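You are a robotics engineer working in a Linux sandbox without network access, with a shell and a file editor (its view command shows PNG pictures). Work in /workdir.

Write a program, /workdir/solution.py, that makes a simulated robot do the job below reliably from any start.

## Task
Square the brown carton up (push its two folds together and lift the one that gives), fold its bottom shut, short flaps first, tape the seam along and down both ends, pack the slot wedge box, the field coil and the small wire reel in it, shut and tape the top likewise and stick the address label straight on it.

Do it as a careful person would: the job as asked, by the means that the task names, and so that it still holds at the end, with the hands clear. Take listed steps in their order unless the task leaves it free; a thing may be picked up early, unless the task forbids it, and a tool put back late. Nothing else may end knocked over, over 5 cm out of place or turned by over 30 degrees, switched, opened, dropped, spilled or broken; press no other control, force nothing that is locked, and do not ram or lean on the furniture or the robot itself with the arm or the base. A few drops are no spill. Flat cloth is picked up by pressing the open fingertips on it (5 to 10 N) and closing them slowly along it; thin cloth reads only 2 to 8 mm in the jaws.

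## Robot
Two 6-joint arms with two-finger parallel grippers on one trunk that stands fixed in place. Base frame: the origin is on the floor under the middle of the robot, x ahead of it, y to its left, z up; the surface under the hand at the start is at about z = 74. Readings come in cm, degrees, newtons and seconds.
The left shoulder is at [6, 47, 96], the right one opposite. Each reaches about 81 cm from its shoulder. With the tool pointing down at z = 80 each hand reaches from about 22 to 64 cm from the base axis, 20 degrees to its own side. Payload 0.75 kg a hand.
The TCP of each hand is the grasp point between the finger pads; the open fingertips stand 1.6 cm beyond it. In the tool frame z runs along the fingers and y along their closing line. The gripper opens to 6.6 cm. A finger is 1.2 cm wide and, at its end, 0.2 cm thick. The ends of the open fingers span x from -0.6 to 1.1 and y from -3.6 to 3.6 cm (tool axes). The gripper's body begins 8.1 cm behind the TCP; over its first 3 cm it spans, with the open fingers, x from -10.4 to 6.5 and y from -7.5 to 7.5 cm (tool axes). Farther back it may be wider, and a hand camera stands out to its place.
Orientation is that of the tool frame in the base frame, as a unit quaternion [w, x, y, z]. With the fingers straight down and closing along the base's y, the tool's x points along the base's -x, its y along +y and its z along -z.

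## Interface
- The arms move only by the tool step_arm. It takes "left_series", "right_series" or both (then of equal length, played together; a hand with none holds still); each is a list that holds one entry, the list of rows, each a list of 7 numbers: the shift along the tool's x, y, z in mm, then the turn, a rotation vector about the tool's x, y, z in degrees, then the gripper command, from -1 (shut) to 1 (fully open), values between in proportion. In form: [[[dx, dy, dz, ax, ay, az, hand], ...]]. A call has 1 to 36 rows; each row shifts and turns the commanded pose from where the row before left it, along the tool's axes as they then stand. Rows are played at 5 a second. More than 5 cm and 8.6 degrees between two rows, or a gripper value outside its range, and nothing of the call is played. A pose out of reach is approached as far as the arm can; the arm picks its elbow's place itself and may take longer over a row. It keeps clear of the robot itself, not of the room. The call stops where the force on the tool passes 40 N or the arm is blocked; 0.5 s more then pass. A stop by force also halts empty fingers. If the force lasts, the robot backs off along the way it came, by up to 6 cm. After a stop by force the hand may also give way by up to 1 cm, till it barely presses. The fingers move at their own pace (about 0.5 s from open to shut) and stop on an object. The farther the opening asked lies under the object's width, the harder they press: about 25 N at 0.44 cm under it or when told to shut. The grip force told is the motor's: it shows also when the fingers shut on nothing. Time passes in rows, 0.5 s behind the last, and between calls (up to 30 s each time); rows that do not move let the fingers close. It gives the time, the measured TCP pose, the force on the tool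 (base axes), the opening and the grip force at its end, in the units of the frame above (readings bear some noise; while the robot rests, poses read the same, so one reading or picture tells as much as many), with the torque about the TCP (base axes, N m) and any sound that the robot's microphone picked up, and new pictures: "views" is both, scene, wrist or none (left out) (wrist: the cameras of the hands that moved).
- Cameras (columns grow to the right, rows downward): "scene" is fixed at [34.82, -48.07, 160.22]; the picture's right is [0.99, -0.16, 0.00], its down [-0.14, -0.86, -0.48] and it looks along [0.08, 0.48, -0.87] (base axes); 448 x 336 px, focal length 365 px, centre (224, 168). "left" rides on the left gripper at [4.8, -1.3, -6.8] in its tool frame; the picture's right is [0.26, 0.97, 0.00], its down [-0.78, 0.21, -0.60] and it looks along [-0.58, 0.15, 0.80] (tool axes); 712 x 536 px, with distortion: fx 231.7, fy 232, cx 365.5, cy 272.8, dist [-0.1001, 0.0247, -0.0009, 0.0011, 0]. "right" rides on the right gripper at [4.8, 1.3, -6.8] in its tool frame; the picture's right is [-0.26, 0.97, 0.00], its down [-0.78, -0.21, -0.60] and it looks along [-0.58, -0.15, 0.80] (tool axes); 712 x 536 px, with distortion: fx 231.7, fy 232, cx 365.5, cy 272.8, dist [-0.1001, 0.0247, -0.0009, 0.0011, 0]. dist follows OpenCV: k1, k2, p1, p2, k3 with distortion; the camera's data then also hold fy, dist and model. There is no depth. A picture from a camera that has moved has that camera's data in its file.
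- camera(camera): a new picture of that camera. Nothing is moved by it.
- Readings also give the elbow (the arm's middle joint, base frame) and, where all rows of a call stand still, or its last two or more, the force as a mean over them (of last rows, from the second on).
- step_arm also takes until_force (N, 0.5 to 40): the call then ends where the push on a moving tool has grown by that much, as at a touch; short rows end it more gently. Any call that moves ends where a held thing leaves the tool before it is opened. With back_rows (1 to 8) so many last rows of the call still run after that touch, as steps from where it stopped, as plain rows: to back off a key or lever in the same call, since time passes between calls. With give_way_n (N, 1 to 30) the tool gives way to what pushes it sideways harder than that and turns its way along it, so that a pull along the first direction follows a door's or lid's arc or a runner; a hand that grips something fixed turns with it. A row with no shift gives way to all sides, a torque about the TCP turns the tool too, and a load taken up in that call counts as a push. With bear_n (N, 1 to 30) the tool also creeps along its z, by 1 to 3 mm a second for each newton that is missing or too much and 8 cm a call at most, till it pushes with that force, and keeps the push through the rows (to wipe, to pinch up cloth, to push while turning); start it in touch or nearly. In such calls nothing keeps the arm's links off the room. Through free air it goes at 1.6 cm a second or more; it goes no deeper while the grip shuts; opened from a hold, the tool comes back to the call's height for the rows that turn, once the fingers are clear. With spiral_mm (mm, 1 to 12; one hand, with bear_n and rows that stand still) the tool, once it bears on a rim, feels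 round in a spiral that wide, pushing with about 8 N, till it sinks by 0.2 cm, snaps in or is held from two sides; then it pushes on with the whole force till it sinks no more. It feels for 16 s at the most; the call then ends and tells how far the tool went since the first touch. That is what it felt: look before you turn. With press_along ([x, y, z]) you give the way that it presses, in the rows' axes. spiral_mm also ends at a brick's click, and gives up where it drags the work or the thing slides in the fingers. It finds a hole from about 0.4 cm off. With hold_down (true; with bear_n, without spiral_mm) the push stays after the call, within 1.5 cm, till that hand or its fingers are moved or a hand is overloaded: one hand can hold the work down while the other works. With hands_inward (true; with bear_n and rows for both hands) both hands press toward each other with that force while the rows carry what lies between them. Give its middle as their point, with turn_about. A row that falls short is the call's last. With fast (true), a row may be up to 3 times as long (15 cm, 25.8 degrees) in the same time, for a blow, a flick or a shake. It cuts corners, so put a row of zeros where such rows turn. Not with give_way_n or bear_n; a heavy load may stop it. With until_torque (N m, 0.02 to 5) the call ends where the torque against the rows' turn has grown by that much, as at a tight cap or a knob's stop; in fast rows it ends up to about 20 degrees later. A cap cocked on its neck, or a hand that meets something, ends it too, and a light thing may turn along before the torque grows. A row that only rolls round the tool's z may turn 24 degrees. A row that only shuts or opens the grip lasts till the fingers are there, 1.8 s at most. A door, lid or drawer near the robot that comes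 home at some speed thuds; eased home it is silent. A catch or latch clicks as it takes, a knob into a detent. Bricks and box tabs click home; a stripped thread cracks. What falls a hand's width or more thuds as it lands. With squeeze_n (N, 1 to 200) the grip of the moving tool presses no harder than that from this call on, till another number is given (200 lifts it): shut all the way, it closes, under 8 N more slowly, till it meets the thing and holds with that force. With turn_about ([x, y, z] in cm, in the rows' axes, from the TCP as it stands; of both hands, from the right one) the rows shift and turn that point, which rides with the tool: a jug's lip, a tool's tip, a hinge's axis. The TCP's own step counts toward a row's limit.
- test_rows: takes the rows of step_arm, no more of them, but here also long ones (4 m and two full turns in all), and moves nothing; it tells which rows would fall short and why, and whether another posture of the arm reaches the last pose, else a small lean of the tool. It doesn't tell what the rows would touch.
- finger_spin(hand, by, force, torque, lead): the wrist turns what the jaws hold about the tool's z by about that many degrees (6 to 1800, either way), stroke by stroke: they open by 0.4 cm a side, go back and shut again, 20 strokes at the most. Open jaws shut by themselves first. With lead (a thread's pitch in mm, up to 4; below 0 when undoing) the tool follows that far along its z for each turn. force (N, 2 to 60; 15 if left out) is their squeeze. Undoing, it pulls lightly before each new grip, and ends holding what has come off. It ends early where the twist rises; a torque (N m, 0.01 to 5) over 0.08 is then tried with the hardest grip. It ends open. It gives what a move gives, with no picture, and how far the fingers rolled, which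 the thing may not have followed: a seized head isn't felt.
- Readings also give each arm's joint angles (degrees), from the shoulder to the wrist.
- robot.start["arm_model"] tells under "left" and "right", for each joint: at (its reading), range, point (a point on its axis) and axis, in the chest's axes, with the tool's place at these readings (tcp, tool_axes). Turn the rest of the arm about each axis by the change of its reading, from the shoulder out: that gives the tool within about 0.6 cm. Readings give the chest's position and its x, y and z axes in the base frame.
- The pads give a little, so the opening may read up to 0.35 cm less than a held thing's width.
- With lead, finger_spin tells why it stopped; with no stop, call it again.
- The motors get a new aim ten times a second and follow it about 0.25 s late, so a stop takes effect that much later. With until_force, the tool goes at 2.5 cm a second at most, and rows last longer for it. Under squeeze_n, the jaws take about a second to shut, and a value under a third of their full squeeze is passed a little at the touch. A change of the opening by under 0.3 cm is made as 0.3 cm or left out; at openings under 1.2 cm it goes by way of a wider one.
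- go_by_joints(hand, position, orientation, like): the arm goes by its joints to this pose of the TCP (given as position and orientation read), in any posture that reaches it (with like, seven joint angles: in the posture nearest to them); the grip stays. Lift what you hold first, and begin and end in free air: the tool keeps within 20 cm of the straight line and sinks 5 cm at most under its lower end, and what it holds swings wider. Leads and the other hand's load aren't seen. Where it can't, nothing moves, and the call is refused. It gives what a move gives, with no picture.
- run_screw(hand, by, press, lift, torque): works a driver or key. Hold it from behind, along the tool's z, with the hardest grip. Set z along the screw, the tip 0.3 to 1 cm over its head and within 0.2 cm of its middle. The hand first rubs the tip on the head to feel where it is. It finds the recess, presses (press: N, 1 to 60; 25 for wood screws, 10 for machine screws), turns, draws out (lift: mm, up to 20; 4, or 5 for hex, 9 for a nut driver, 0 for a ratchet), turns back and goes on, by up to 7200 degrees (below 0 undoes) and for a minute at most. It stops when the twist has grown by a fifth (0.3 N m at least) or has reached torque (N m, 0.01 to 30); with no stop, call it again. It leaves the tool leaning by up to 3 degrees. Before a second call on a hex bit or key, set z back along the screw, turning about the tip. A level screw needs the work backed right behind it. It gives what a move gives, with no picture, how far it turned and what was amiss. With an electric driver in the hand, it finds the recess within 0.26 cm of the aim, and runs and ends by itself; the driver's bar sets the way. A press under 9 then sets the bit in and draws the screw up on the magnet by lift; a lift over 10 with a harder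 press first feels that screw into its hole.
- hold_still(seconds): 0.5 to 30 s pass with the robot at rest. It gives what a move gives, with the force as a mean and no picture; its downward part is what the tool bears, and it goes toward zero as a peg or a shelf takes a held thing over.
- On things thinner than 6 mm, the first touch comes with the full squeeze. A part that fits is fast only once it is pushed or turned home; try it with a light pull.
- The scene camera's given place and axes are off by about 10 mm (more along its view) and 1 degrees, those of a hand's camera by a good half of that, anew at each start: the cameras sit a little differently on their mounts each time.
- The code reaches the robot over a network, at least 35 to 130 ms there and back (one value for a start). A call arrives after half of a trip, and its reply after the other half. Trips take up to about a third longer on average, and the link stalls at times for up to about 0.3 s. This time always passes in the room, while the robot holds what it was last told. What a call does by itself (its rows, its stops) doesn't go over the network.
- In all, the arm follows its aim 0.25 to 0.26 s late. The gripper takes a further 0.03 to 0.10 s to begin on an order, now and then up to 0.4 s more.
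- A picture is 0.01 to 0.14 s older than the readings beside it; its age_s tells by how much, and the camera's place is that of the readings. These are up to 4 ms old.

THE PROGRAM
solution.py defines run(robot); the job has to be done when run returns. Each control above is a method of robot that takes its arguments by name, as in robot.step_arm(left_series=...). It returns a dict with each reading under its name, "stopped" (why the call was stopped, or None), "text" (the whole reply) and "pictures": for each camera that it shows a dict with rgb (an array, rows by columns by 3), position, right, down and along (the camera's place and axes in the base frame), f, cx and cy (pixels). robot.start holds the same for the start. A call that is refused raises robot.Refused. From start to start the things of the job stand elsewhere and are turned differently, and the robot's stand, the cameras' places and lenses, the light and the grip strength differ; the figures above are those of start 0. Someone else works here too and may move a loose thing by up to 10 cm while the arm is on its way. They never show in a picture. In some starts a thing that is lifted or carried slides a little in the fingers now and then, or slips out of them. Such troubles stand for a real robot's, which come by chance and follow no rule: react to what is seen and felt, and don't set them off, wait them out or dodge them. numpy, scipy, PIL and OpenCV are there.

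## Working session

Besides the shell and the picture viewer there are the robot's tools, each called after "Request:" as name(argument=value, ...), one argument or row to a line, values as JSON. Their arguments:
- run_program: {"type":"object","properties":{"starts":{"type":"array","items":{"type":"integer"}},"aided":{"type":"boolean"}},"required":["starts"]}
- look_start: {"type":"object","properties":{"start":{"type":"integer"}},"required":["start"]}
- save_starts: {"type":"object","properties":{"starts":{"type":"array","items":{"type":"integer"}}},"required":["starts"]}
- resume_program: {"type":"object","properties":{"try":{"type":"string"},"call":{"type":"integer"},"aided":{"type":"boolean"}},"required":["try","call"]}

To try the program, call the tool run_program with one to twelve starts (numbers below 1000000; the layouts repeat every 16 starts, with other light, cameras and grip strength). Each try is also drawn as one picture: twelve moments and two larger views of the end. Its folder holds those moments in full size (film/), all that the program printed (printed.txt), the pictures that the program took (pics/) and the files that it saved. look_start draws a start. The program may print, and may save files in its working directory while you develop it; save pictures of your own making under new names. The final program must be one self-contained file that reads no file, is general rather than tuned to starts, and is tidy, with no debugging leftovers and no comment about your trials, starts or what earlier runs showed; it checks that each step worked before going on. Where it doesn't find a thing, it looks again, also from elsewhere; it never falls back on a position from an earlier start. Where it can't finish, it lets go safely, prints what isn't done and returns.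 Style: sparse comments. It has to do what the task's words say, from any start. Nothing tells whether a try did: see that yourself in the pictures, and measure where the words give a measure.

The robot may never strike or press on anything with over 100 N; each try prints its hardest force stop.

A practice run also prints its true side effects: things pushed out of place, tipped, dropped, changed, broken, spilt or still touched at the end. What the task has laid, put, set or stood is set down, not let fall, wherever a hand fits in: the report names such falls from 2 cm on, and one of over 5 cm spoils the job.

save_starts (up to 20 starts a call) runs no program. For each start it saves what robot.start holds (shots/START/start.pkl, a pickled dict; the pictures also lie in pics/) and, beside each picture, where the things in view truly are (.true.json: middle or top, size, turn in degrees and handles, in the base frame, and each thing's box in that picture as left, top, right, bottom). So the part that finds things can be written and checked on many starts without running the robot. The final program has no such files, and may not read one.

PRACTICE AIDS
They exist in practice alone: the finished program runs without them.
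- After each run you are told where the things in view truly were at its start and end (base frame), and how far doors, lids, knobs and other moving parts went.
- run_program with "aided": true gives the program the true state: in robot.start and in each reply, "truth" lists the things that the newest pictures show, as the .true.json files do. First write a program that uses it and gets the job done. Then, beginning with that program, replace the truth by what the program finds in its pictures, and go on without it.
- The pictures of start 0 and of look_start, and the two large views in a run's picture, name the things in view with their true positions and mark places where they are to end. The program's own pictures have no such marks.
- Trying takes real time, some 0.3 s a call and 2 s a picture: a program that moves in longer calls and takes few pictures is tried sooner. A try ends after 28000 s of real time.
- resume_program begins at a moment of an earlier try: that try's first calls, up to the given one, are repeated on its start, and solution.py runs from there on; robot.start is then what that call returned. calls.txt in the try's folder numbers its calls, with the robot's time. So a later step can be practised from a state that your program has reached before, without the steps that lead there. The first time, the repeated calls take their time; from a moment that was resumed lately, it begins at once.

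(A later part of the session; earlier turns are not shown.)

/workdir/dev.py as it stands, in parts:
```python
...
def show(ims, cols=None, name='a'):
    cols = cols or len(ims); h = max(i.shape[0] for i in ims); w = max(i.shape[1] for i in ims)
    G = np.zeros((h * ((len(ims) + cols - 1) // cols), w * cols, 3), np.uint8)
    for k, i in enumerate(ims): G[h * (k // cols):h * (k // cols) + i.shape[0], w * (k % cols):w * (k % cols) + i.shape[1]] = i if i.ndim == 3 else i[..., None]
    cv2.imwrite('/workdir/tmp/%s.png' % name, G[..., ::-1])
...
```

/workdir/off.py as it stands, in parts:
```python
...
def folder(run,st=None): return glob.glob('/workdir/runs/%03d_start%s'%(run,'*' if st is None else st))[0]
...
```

View /workdir/runs/088_start78/film.png

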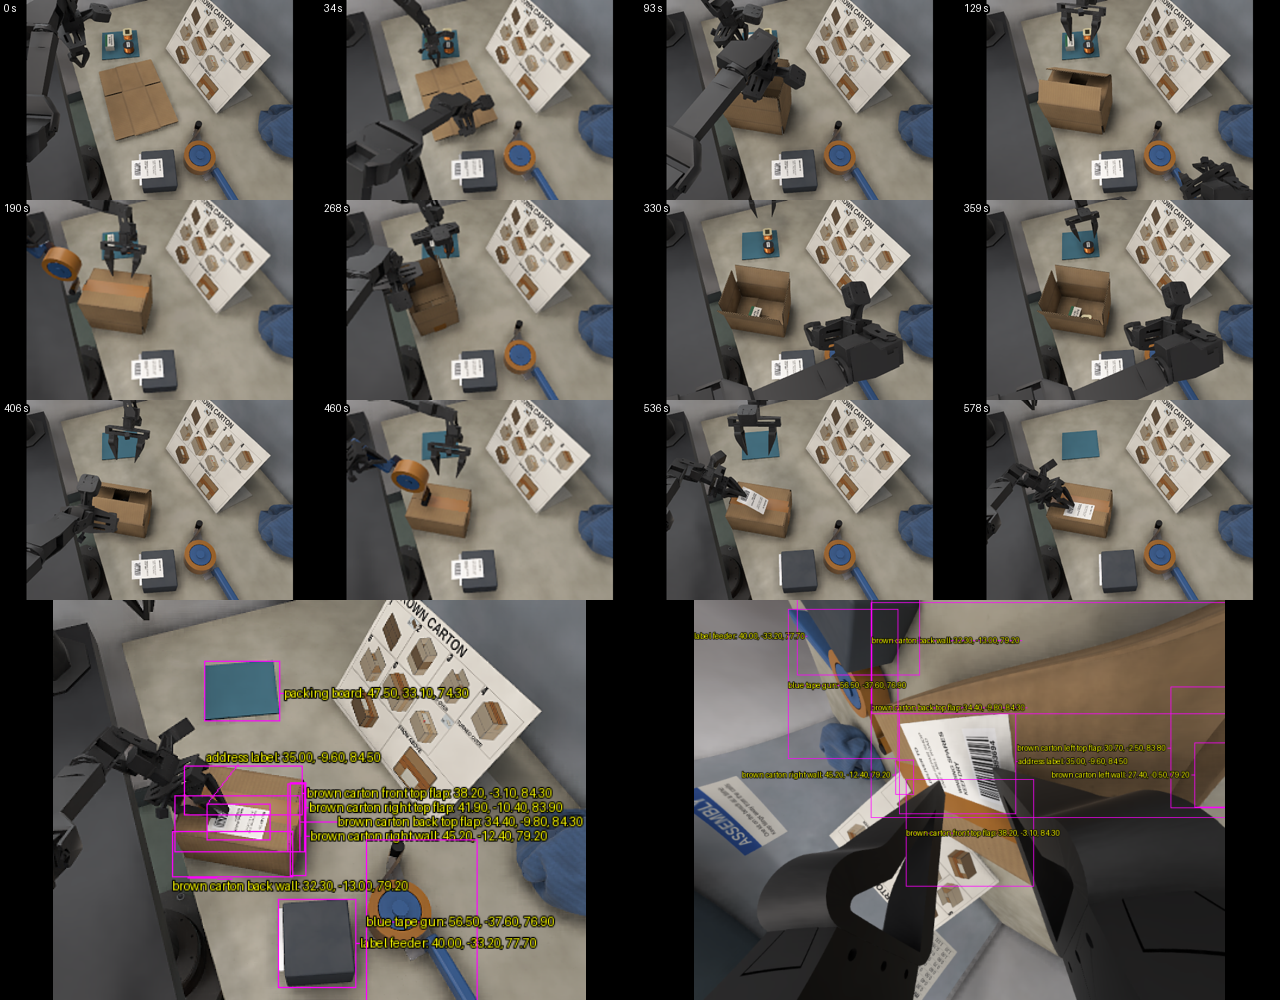

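```bash
cd /workdir && cp solution.py sol_088.py; ls runs/088_start78 runs/088_start78/film; ls runs/088_start78/pics | tail -12; tail -42 runs/088_start78/calls.txt | cut -c1-220
```

```text
runs/088_start78:
calls.txt
film
film.png
pics
printed.txt
solution.py

runs/088_start78/film:
00_0s.png
01_34s.png
02_93s.png
03_129s.png
04_190s.png
05_268s.png
06_330s.png
07_359s.png
08_406s.png
09_460s.png
10_536s.png
11_578s.png
344_scene.json
344_scene.png
345_right.json
345_right.png
353_scene.json
353_scene.png
354_left.json
354_left.png
377_scene.json
377_scene.png
378_left.json
378_left.png
309 501.7 s camera
310 501.8 s camera
311 503.8 s step_arm
312 509.2 s step_arm
313 509.3 s camera
314 509.4 s camera
315 515.1 s step_arm
316 515.2 s camera
317 515.3 s camera
318 516.8 s step_arm
319 518.2 s step_arm
320 521.0 s step_arm
321 524.4 s step_arm
322 525.4 s step_arm
323 533.0 s step_arm
324 536.0 s step_arm
325 536.1 s camera
326 536.2 s camera
327 537.3 s step_arm
328 539.6 s step_arm
329 545.0 s step_arm
330 546.4 s step_arm
331 548.0 s step_arm
332 549.4 s step_arm
333 551.4 s step_arm
334 552.6 s step_arm
335 554.6 s step_arm
336 555.4 s step_arm
337 556.2 s step_arm
338 558.0 s step_arm
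339 558.9 s step_arm
340 559.8 s step_arm
341 560.6 s step_arm
342 562.2 s step_arm
343 563.6 s step_arm
344 564.8 s step_arm
345 565.6 s step_arm
346 566.5 s step_arm
347 571.9 s step_arm
348 572.0 s camera
349 572.1 s camera
350 577.6 s step_arm
```

```bash
cd /workdir && for s in 52 53 59 61 62 64 65 66 67; do echo "== $s"; awk '/~ pressed/{f=1} /~ done/{f=0} f' runs/087_start$s/log.txt | grep -E "R\[|reared" | cut -c1-210 | sed 's/~ \([a-z]*\) \(#[0-9]*\).*lag/~ \1 \2 lag/' | head -7; done; tail -32 runs/088_start75/calls.txt | awk '{printf "%s:%s ", $1,$2}'; echo; tail -32 runs/088_start79/calls.txt | awk '{printf "%s:%s ", $1,$2}'
```

```text
== 52
#385 mv t=549.9 | R[31.2 -6.0 87.4] F[-2 -7 6] w1.3
#386 mv t=552.6 | R[32.2 -7.3 87.5] F[5 15 -4] w3.0 right hand out of reach, approached as far as the arm can: row 11 (row 11: the arm would meet the other arm; short by 0.1 cm and 4.0 degrees)
   ~ reared #388 lag [-0.0 0.1 -0.6] [0.0 0.0 0.0] LABEL [-0.7 3.2 0.8] yaw 1 tilt 9 z [
#389 mv t=553.6 | R[32.2 -7.3 87.5] F[4 15 -4] w3.0 right hand out of reach, approached as far as the arm can: row 1 (row 1: the arm would meet the other arm; short by 2.7 cm and 3.0 degrees)
#390 mv t=554.3 | R[32.2 -7.3 87.5] F[5 15 -3] w3.0 right hand out of reach, approached as far as the arm can: row 1 (row 1: the arm would meet the other arm; short by 2.5 cm and 3.0 degrees)
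== 53
#371 mv t=536.5 | R[28.9 -6.3 86.5] F[-1 -4 4] w1.4 right hand out of reach, approached as far as the arm can: row 1 (row 1: the arm would meet the robot's body; short by 0.5 cm and 1.0 degrees)
#372 mv t=540.3 | R[27.5 -5.6 87.0] F[-3 -11 0] w3.0
   ~ reared #374 lag [-0.4 -0.0 -0.7] [-0.1 0.0 -0.0] LABEL [0.8 3.3 0.1] yaw 15 tilt 1 z 
#375 mv t=542.7 | R[21.4 -13.4 94.9] F[3 10 -2] w3.0
#376 mv t=545.7 | R[31.8 -30.3 102.9] F[-2 -1 -6] w3.0
== 59
#383 mv t=567.1 | R[30.2 -6.0 86.5] F[0 -3 2] w1.4
#384 mv t=570.9 | R[28.9 -5.1 87.8] F[-3 -12 0] w3.0
   ~ reared #386 lag [-0.2 0.0 -0.9] [-0.2 0.1 -0.1] LABEL [0.8 2.5 0.1] yaw 17 tilt 0 z [
#387 mv t=573.3 | R[22.4 -12.7 95.8] F[3 11 -2] w3.0
#388 mv t=576.3 | R[32.5 -30.1 102.8] F[-7 -5 -6] w3.0
== 61
#407 mv t=571.7 | R[30.7 -6.7 84.8] F[1 -8 5] w1.3
#408 mv t=575.5 | R[29.0 -4.8 86.7] F[-4 -10 -1] w3.0
   ~ reared #410 lag [-0.3 -0.0 -1.0] [-0.0 -0.1 -0.0] LABEL [-1.0 2.9 0.1] yaw 4 tilt 1 z
#411 mv t=577.8 | R[22.6 -12.2 94.7] F[5 12 -1] w3.0
#412 mv t=580.8 | R[32.2 -29.9 103.3] F[0 1 -5] w3.0
== 62
#390 mv t=566.4 | R[31.8 -6.4 86.4] F[-0 -5 4] w1.3
#391 mv t=568.6 | R[32.2 -6.7 87.2] F[5 16 -3] w3.0 right hand out of reach, approached as far as the arm can: row 8 (row 8: the arm would meet the other arm; short by 0.0 cm and 4.0 degrees)
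   ~ reared #393 lag [0.0 0.1 -0.8] [0.0 0.0 0.0] LABEL [-0.7 3.0 0.8] yaw 1 tilt 9 z [84.4,
#394 mv t=569.6 | R[32.2 -6.7 87.2] F[4 15 -5] w3.0 right hand out of reach, approached as far as the arm can: row 1 (row 1: the arm would meet the other arm; short by 2.2 cm and 6.0 degrees)
#395 mv t=570.4 | R[32.2 -6.7 87.2] F[4 14 -5] w3.0 right hand out of reach, approached as far as the arm can: row 1 (row 1: the arm would meet the other arm; short by 2.5 cm and 5.0 degrees)
== 64
#375 mv t=561.2 | R[31.6 -6.0 86.2] F[-2 -4 8] w1.3
#376 mv t=563.9 | R[32.5 -6.5 86.9] F[5 11 -1] w3.0 right hand out of reach, approached as far as the arm can: row 10 (row 10: the arm would meet the other arm; short by 0.1 cm and 4.0 degrees)
   ~ reared #378 lag [-0.1 -0.1 -0.7] [0.0 0.0 0.0] LABEL [-1.3 3.2 0.8] yaw 0 tilt 0 z [8
#379 mv t=565.0 | R[32.5 -6.6 86.9] F[4 11 -3] w3.0 right hand out of reach, approached as far as the arm can: row 1 (row 1: the arm would meet the other arm; short by 2.7 cm and 5.0 degrees)
#380 mv t=565.8 | R[32.5 -6.5 86.9] F[6 15 -2] w3.0 right hand out of reach, approached as far as the arm can: row 1 (row 1: the arm would meet the other arm; short by 2.6 cm and 4.0 degrees)
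== 65
#386 mv t=558.9 | R[31.5 -7.2 85.1] F[-0 -3 5] w1.3
#387 mv t=561.9 | R[31.8 -7.0 86.4] F[4 11 -4] w3.0 right hand out of reach, approached as far as the arm can: row 12 (row 12: the arm would meet the other arm; short by 0.2 cm and 4.0 degrees)
   ~ reared #389 lag [-0.3 -0.1 -0.7] [0.0 0.0 0.0] LABEL [-1.0 2.9 0.6] yaw 2 tilt 0 z [84.4,
#390 mv t=562.8 | R[31.8 -7.0 86.4] F[4 10 -3] w3.0 right hand out of reach, approached as far as the arm can: row 1 (row 1: the arm would meet the other arm; short by 3.1 cm and 4.0 degrees)
#391 mv t=563.6 | R[31.8 -7.0 86.5] F[6 15 -3] w3.0 right hand out of reach, approached as far as the arm can: row 1 (row 1: the arm would meet the other arm; short by 2.5 cm and 3.0 degrees)
== 66
#384 mv t=542.0 | R[31.8 -6.2 85.6] F[-0 1 10] w1.2
#385 mv t=544.8 | R[31.3 -5.8 86.5] F[1 11 1] w3.0 right hand out of reach, approached as far as the arm can: row 11 (row 11: the arm would meet the other arm; short by 0.1 cm and 4.0 degrees)
   ~ reared #387 lag [0.1 0.2 -0.7] [0.0 0.0 0.0] LABEL [-0.9 3.1 0.3] yaw 2 tilt 2 z [84.4,
#388 mv t=545.7 | R[31.3 -5.8 86.5] F[1 10 -0] w3.0 right hand out of reach, approached as far as the arm can: row 1 (row 1: the arm would meet the other arm; short by 2.9 cm and 4.0 degrees)
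#389 mv t=546.4 | R[31.3 -5.8 86.5] F[1 10 -0] w3.0 right hand out of reach, approached as far as the arm can: row 1 (row 1: the arm would meet the other arm; short by 2.5 cm and 3.0 degrees)
== 67
#401 mv t=563.9 | R[31.0 -5.9 85.8] F[-2 -6 8] w1.3
#402 mv t=566.4 | R[31.9 -6.3 86.8] F[6 14 -1] w3.0 right hand out of reach, approached as far as the arm can: row 10 (row 10: the arm would meet the other arm; short by 0.1 cm and 4.0 degrees)
   ~ reared #404 lag [-0.1 0.1 -0.7] [0.0 0.0 0.0] LABEL [-1.0 3.1 0.9] yaw 2 tilt 0 z [84
#405 mv t=567.3 | R[31.9 -6.3 86.8] F[5 13 -1] w3.0 right hand out of reach, approached as far as the arm can: row 1 (row 1: the arm would meet the other arm; short by 2.9 cm and 5.0 degrees)
#406 mv t=568.1 | R[31.9 -6.3 86.8] F[7 14 -2] w3.0 right hand out of reach, approached as far as the arm can: row 1 (row 1: the arm would meet the other arm; short by 2.5 cm and 4.0 degrees)
432:711.5 433:714.3 434:718.1 435:719.1 436:726.7 437:729.7 438:729.8 439:729.8 440:730.7 441:732.9 442:738.4 443:739.8 444:741.4 445:742.8 446:744.6 447:745.8 448:748.4 449:749.2 450:750.0 451:751.7 452:752.6 453:753.4 454:754.4 455:755.3 456:756.1 457:756.9 458:757.9 459:758.7 460:764.2 461:764.3 462:764.4 463:769.8 
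323:512.3 324:515.8 325:516.9 326:524.5 327:527.5 328:527.6 329:527.6 330:528.5 331:530.7 332:536.1 333:537.4 334:539.0 335:540.4 336:541.1 337:542.9 338:544.9 339:547.5 340:548.2 341:549.0 342:550.8 343:551.5 344:552.3 345:553.1 346:554.4 347:555.4 348:556.2 349:556.9 350:557.7 351:563.1 352:563.1 353:563.2 354:568.7 
```

View /workdir/runs/088_start74/film.png

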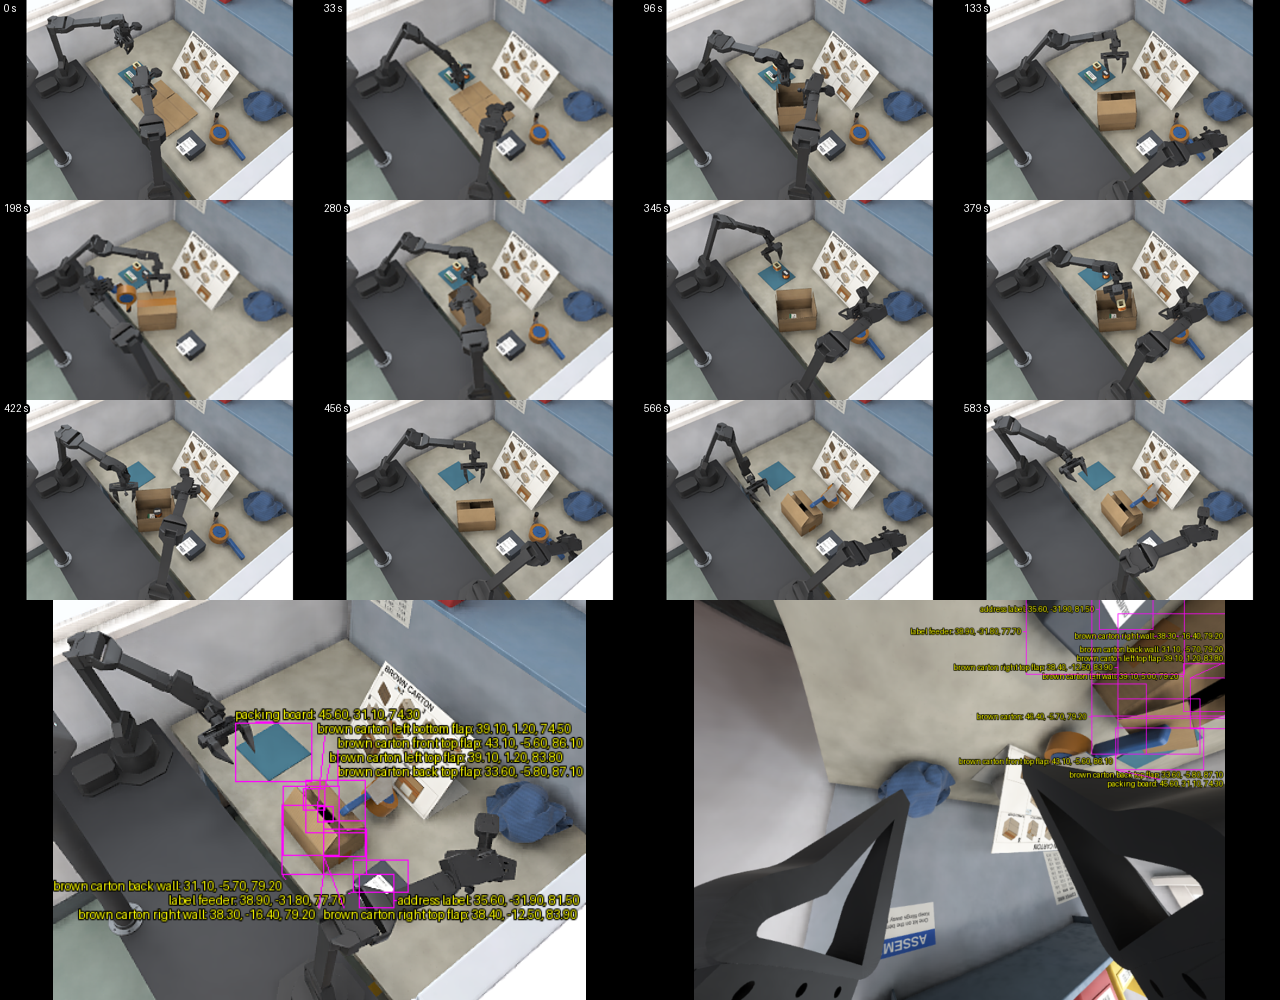

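View /workdir/runs/088_start72/film.png

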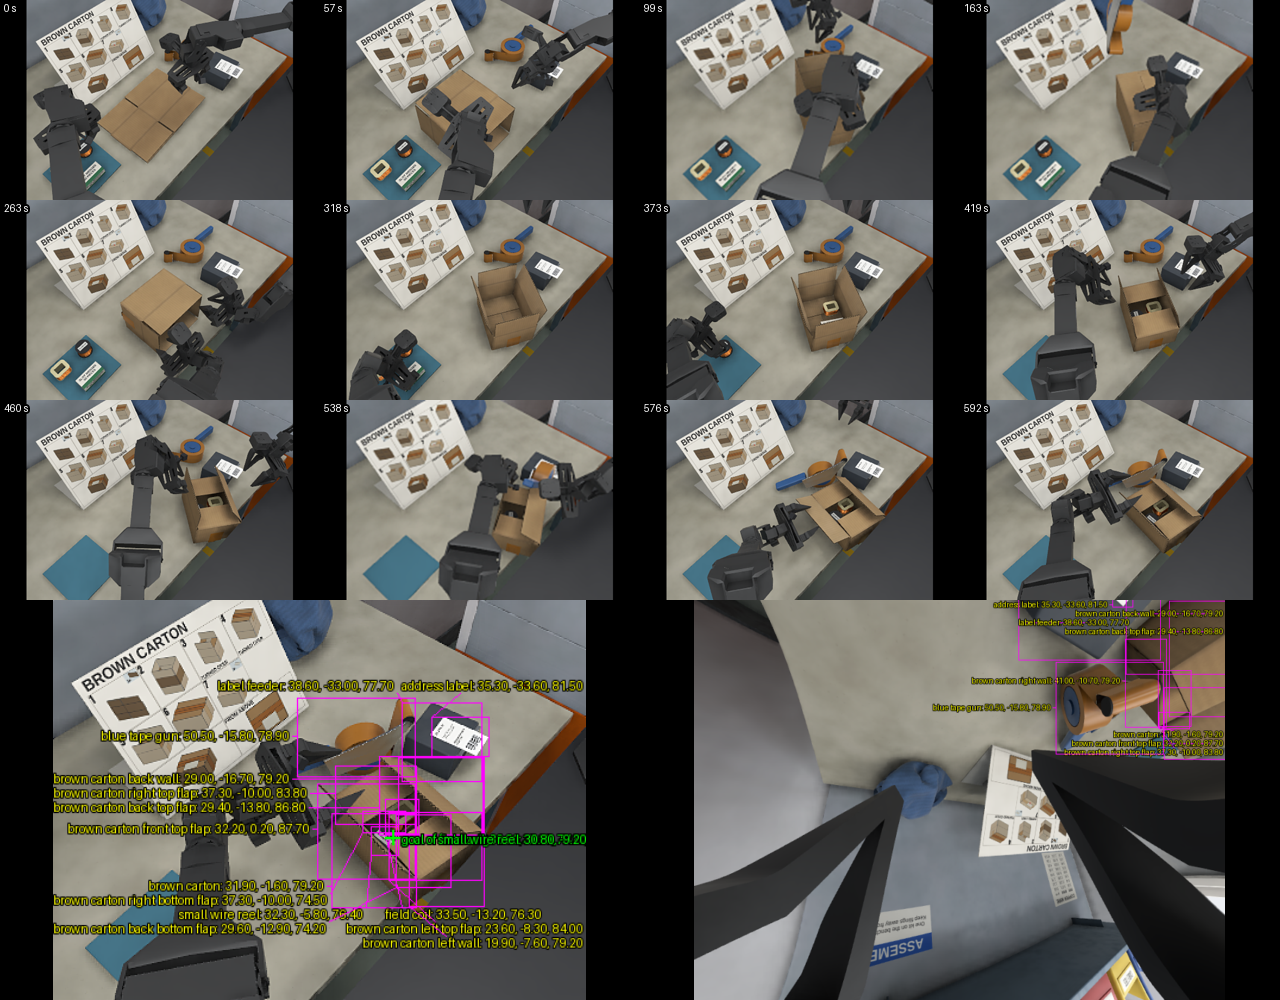

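```bash
cd /workdir && cat >> off.py <<'EOF'
def pics(run,st,lo,hi,cams='scene left right',cols=5,w=400):
    ims=[]
    for f in sorted(glob.glob(folder(run,st)+'/pics/*.png')):
        n,c=os.path.basename(f)[:-4].split('_')
        if lo<=int(n)<=hi and c in cams:
            im=cv2.imread(f)[...,::-1]; im=im if im.shape[1]<700 else im[::-1,::-1]
            im=cv2.resize(np.ascontiguousarray(im),(w,w*3//4),interpolation=cv2.INTER_AREA); cv2.putText(im,n+c[0],(4,16),0,.55,(255,255,0),2); ims.append(im)
    show(ims,cols)
EOF
ls runs/088_start72/pics | grep png | tr '\n' ' ' | tail -c 900; echo; ls runs/088_start74/pics | grep png | tr '\n' ' '| tail -c 700; echo; sed -n '270,378p' runs/088_start72/calls.txt | awk '{printf "%s:%s%s ", $1,$2,($4=="camera"?"c":"")}'; echo; sed -n '260,358p' runs/088_start74/calls.txt | awk '{printf "%s:%s%s ", $1,$2,($4=="camera"?"c":"")}'; cat runs/088_start74/pics/$(ls runs/088_start74/pics | grep json | tail -1)
```

```text
eft.png 214_right.png 218_scene.png 219_left.png 221_scene.png 222_left.png 227_scene.png 228_right.png 236_scene.png 237_left.png 239_scene.png 240_left.png 245_scene.png 246_right.png 254_scene.png 255_left.png 257_scene.png 258_left.png 263_scene.png 264_right.png 272_scene.png 273_left.png 274_right.png 283_scene.png 284_left.png 285_right.png 289_scene.png 290_left.png 291_right.png 293_scene.png 294_left.png 295_right.png 304_scene.png 305_left.png 306_right.png 310_scene.png 311_left.png 312_right.png 314_scene.png 315_left.png 316_right.png 320_scene.png 321_left.png 322_right.png 324_scene.png 325_left.png 326_right.png 330_scene.png 331_left.png 332_right.png 334_scene.png 335_right.png 337_scene.png 338_right.png 346_scene.png 347_left.png 348_right.png 357_scene.png 358_left.png 359_right.png 395_scene.png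 396_right.png 399_scene.png 400_right.png 402_scene.png 403_right.png 
 216_scene.png 217_left.png 222_scene.png 223_right.png 232_scene.png 233_left.png 235_scene.png 236_left.png 243_left.png 246_scene.png 247_left.png 249_scene.png 250_left.png 252_scene.png 253_left.png 258_scene.png 259_right.png 267_scene.png 268_left.png 270_scene.png 271_left.png 276_scene.png 277_right.png 285_scene.png 286_left.png 287_right.png 297_scene.png 298_left.png 299_right.png 305_scene.png 306_left.png 307_right.png 309_scene.png 310_right.png 313_scene.png 314_right.png 324_scene.png 325_left.png 326_right.png 332_scene.png 333_left.png 334_right.png 340_scene.png 341_left.png 342_right.png 375_scene.png 376_right.png 379_scene.png 380_right.png 382_scene.png 383_right.png 
270:422.9c 271:424.3 272:427.3 273:428.4 274:429.4 275:430.4 276:431.9 277:433.9 278:437.0 279:437.1c 280:437.2c 281:437.4c 282:439.1 283:441.7 284:444.4 285:444.5c 286:444.6c 287:444.8c 288:448.2 289:448.4c 290:448.5c 291:448.6c 292:450.1 293:453.1 294:455.8 295:455.9c 296:456.0c 297:456.2c 298:459.8 299:459.9c 300:460.0c 301:460.2c 302:461.6 303:464.8 304:467.8 305:467.9c 306:468.0c 307:468.2c 308:474.5 309:474.6c 310:474.7c 311:476.3 312:476.4c 313:476.5c 314:478.4 315:479.8 316:481.8 317:483.6 318:489.1 319:491.9 320:497.4 321:497.5c 322:497.6c 323:497.8c 324:500.0 325:500.8 326:501.6 327:502.5 328:504.1 329:505.5 330:506.6 331:509.6 332:509.7c 333:509.8c 334:510.0c 335:511.8 336:512.6 337:513.5 338:514.3 339:516.1 340:517.5 341:519.5 342:520.6 343:521.8 344:523.1 345:524.3 346:526.4 347:530.1 348:534.2 349:538.4 350:540.5 351:542.4 352:546.0 353:547.9 354:548.9 355:550.5 356:552.6 357:554.0 358:555.1 359:556.1 360:558.7 361:563.2 362:564.7 363:567.3 364:572.8 365:574.2 366:575.4 367:576.2 368:576.3c 369:576.5c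 370:578.2 371:583.2 372:583.4c 373:583.5c 374:587.7 375:587.8c 376:587.9c 377:590.3 378:592.2 
260:421.8c 261:422.0c 262:422.2c 263:423.6 264:424.5 265:427.6 266:428.6 267:429.7 268:431.2 269:432.2 270:434.1 271:437.3 272:437.4c 273:437.6c 274:437.8c 275:439.5 276:440.3 277:441.2 278:443.9 279:446.6 280:446.7c 281:446.8c 282:447.0c 283:453.0 284:453.1c 285:453.4c 286:455.0 287:455.9 288:456.0c 289:456.1c 290:458.0 291:458.9 292:459.8 293:461.2 294:463.3 295:465.0 296:470.5 297:473.3 298:478.8 299:479.0c 300:479.1c 301:479.3c 302:481.4 303:483.1 304:484.6 305:485.7 306:488.7 307:488.9c 308:489.0c 309:489.2c 310:491.0 311:492.8 312:494.3 313:495.3 314:498.4 315:498.6c 316:498.7c 317:498.9c 318:500.9 319:502.8 320:504.2 321:506.1 322:507.2 323:508.4 324:509.7 325:510.9 326:513.0 327:516.0 328:521.4 329:524.0 330:525.2 331:527.3 332:530.2 333:533.1 334:534.9 335:537.7 336:539.9 337:542.7 338:544.0 339:545.2 340:548.1 341:552.6 342:554.2 343:557.3 344:562.8 345:564.2 346:565.5 347:566.3 348:566.5c 349:566.6c 350:568.4 351:573.9 352:574.0c 353:574.2c 354:578.3 355:578.4c 356:578.8c 357:581.1 358:583.0 {"position": [43.82, -51.37, 100.28], "right": [-0.3859, 0.9031, 0.1882], "down": [0.4545, 0.0085, 0.8907], "along": [0.8029, 0.4293, -0.4137], "f": 231.7, "cx": 365.5, "cy": 272.8, "fy": 232.0, "dist": [-0.1001, 0.0247, -0.0009, 0.0011, 0], "model": "radial", "age_s": 0.044}
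```

```bash
cd /workdir && python3 - <<'EOF'
from off import *
pics(88,72,272,360,'scene right',6,330)
import shutil; shutil.copy('tmp/a.png','tmp/b.png')
pics(88,74,297,345,cols=6,w=330)
EOF
```

```text
(no output)
```

View /workdir/tmp/b.png

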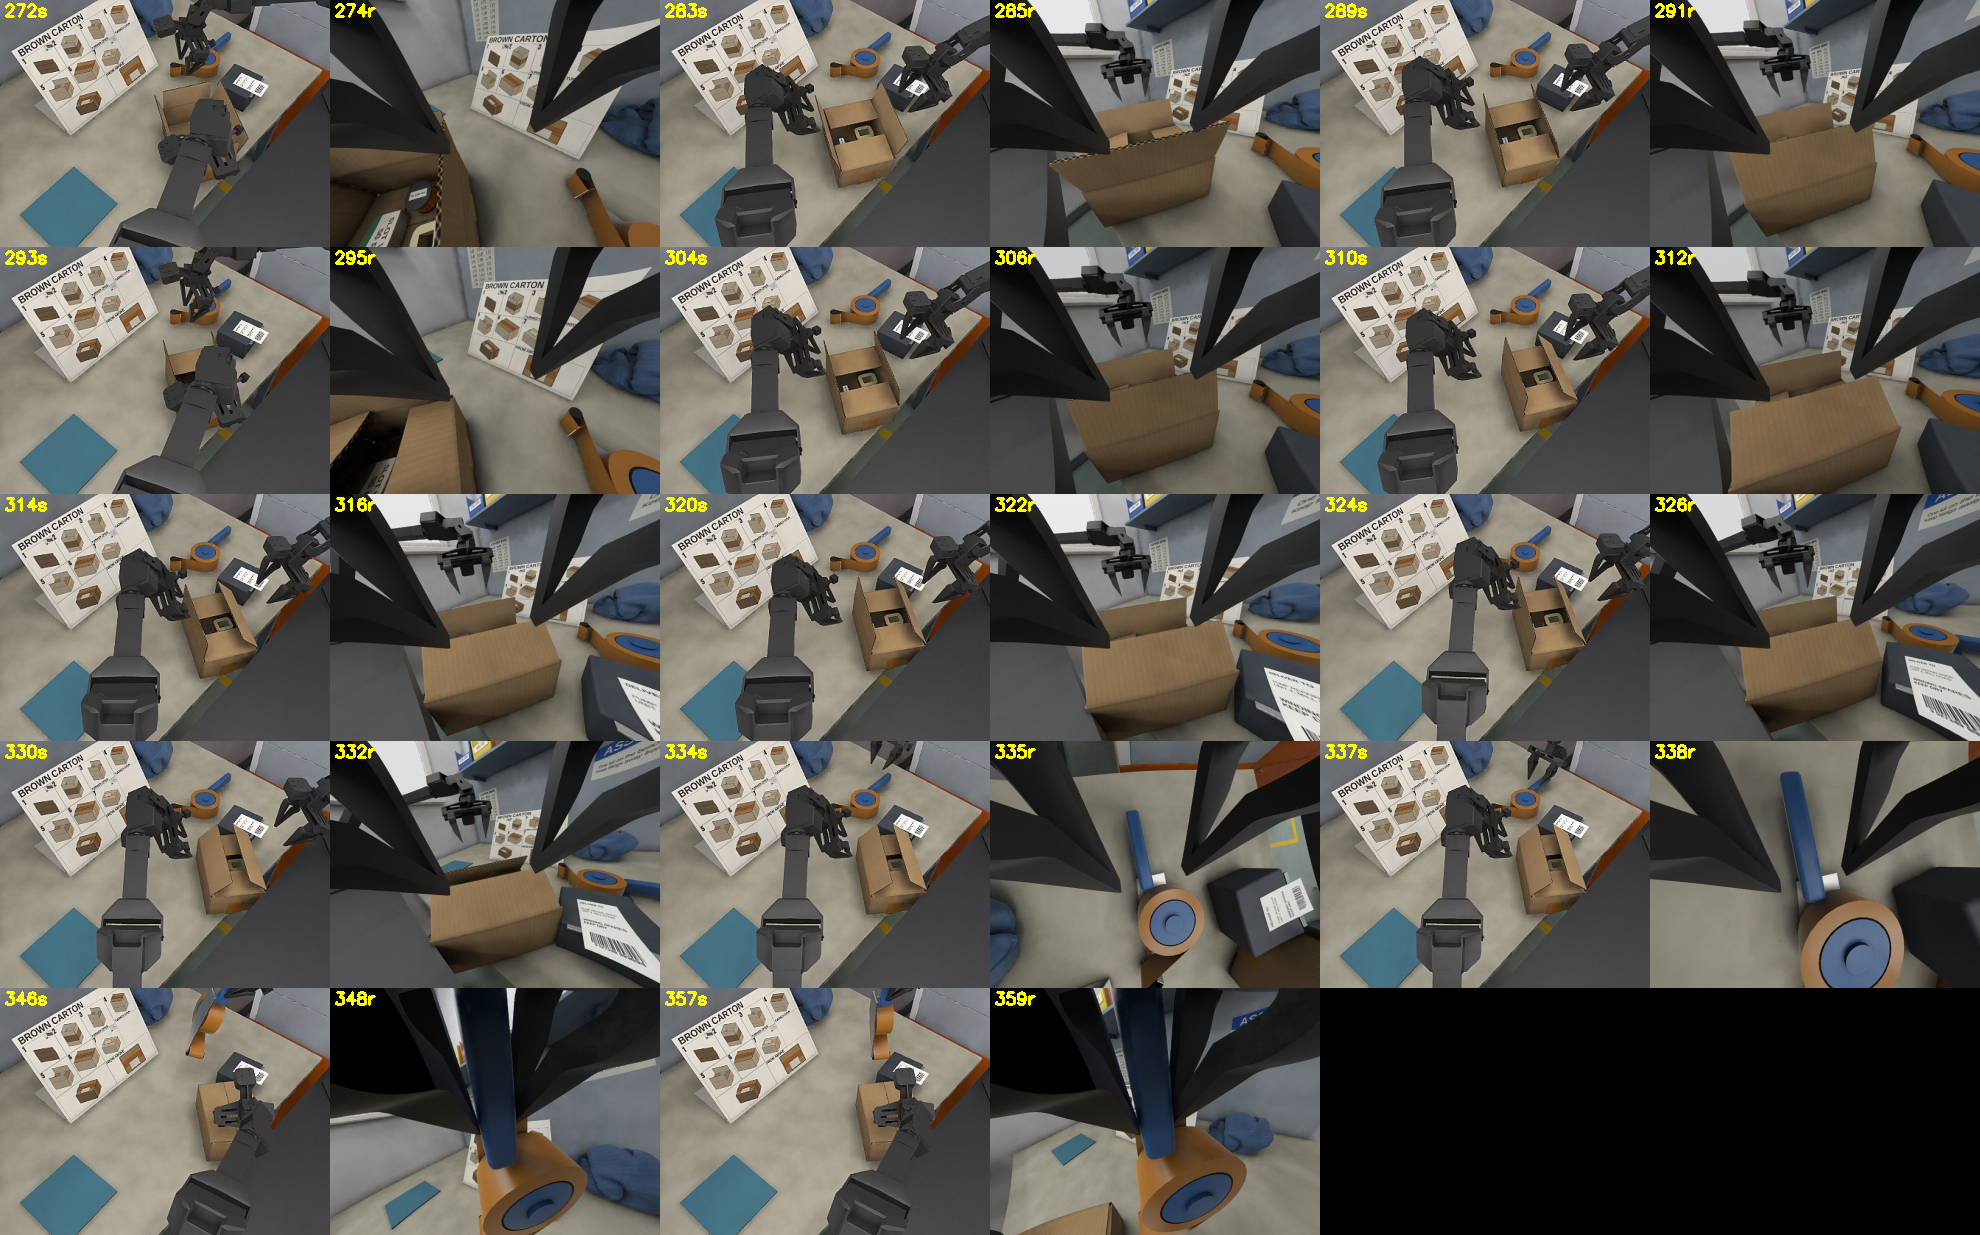

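View /workdir/tmp/a.png

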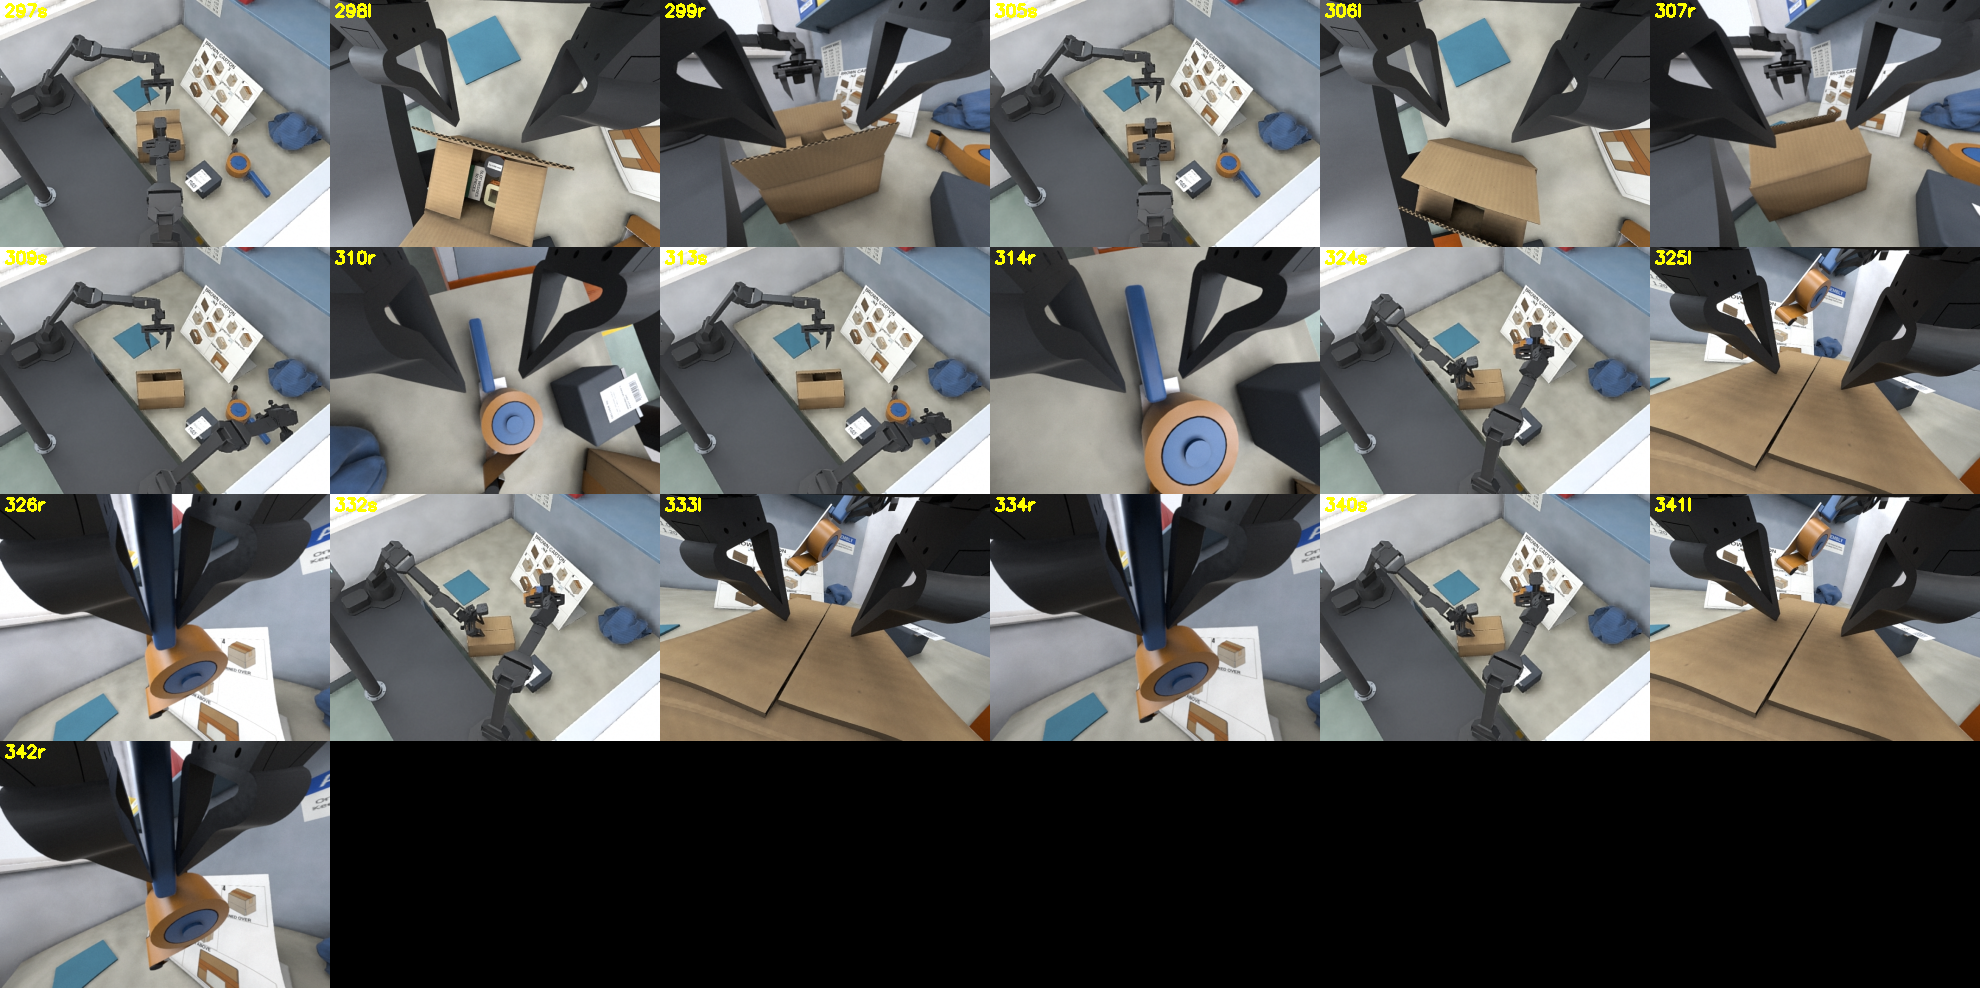

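```bash
cd /workdir && ls runs/088_start74/pics | grep png | sed -n 30,75p | tr '\n' ' '; sed -n '85,150p' runs/088_start74/calls.txt | awk '{printf "%s:%s%s ", $1,$2,($4=="camera"?"c":"")}'; python3 - <<'EOF'
from off import *
d=folder(88,74)+'/pics/'
L=sorted(glob.glob(d+'*_left.png'))
def g(n,box,sc):
    f=glob.glob(d+'%03d_*.png'%n)[0]; im=cv2.imread(f)[...,::-1]; im=im if im.shape[1]<700 else im[::-1,::-1]
    im=cv2.resize(np.ascontiguousarray(im[box[1]:box[3],box[0]:box[2]]),(480,480),interpolation=cv2.INTER_CUBIC); cv2.putText(im,str(n),(4,16),0,.55,(255,255,0),2); return im
first=[int(os.path.basename(f)[:3]) for f in L]
print(first)
n0=[n for n in first if 105<n<135][0]
show([g(n,(230,0,470,240),2) for n in (n0,325,333,341)]+[g(n,(180,60,360,240),2) for n in (n0-1,324,332,340)],4)
EOF
```

```text
079_right.png 090_scene.png 091_left.png 092_right.png 098_scene.png 099_left.png 100_right.png 102_scene.png 103_right.png 106_scene.png 107_right.png 117_scene.png 118_left.png 119_right.png 154_scene.png 155_right.png 158_scene.png 159_left.png 160_right.png 163_scene.png 164_left.png 165_right.png 175_scene.png 176_left.png 177_right.png 180_scene.png 181_left.png 182_right.png 191_scene.png 192_left.png 193_right.png 199_scene.png 200_left.png 201_right.png 207_scene.png 208_left.png 209_right.png 213_scene.png 214_left.png 216_scene.png 217_left.png 222_scene.png 223_right.png 232_scene.png 233_left.png 235_scene.png 85:132.7 86:132.9c 87:133.0c 88:134.6 89:135.4 90:135.6c 91:135.7c 92:137.7 93:139.1 94:141.2 95:143.1 96:148.4 97:151.1 98:156.6 99:156.8c 100:156.9c 101:157.1c 102:159.2 103:160.8 104:162.3 105:164.3 106:165.4 107:166.6 108:167.9 109:169.9 110:172.8 111:178.1 112:183.3 113:184.4 114:186.2 115:187.7 116:189.5 117:190.6 118:192.2 119:194.1 120:195.8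 121:197.9 122:202.5 123:204.4 124:207.4 125:212.9 126:214.3 127:215.2 128:217.7 129:219.1 130:220.7 131:220.9c 132:221.0c 133:222.6 134:225.9 135:226.1c 136:226.2c 137:226.4c 138:228.4 139:233.9 140:234.1c 141:234.3c 142:234.5c 143:236.4 144:237.2 145:238.9 146:246.3 147:248.1 148:249.6 149:250.6 150:254.3 [0, 3, 7, 12, 21, 45, 51, 64, 73, 78, 91, 99, 118, 159, 164, 176, 181, 192, 200, 208, 214, 217, 233, 236, 243, 247, 250, 253, 268, 271, 286, 298, 306, 325, 333, 341]
```

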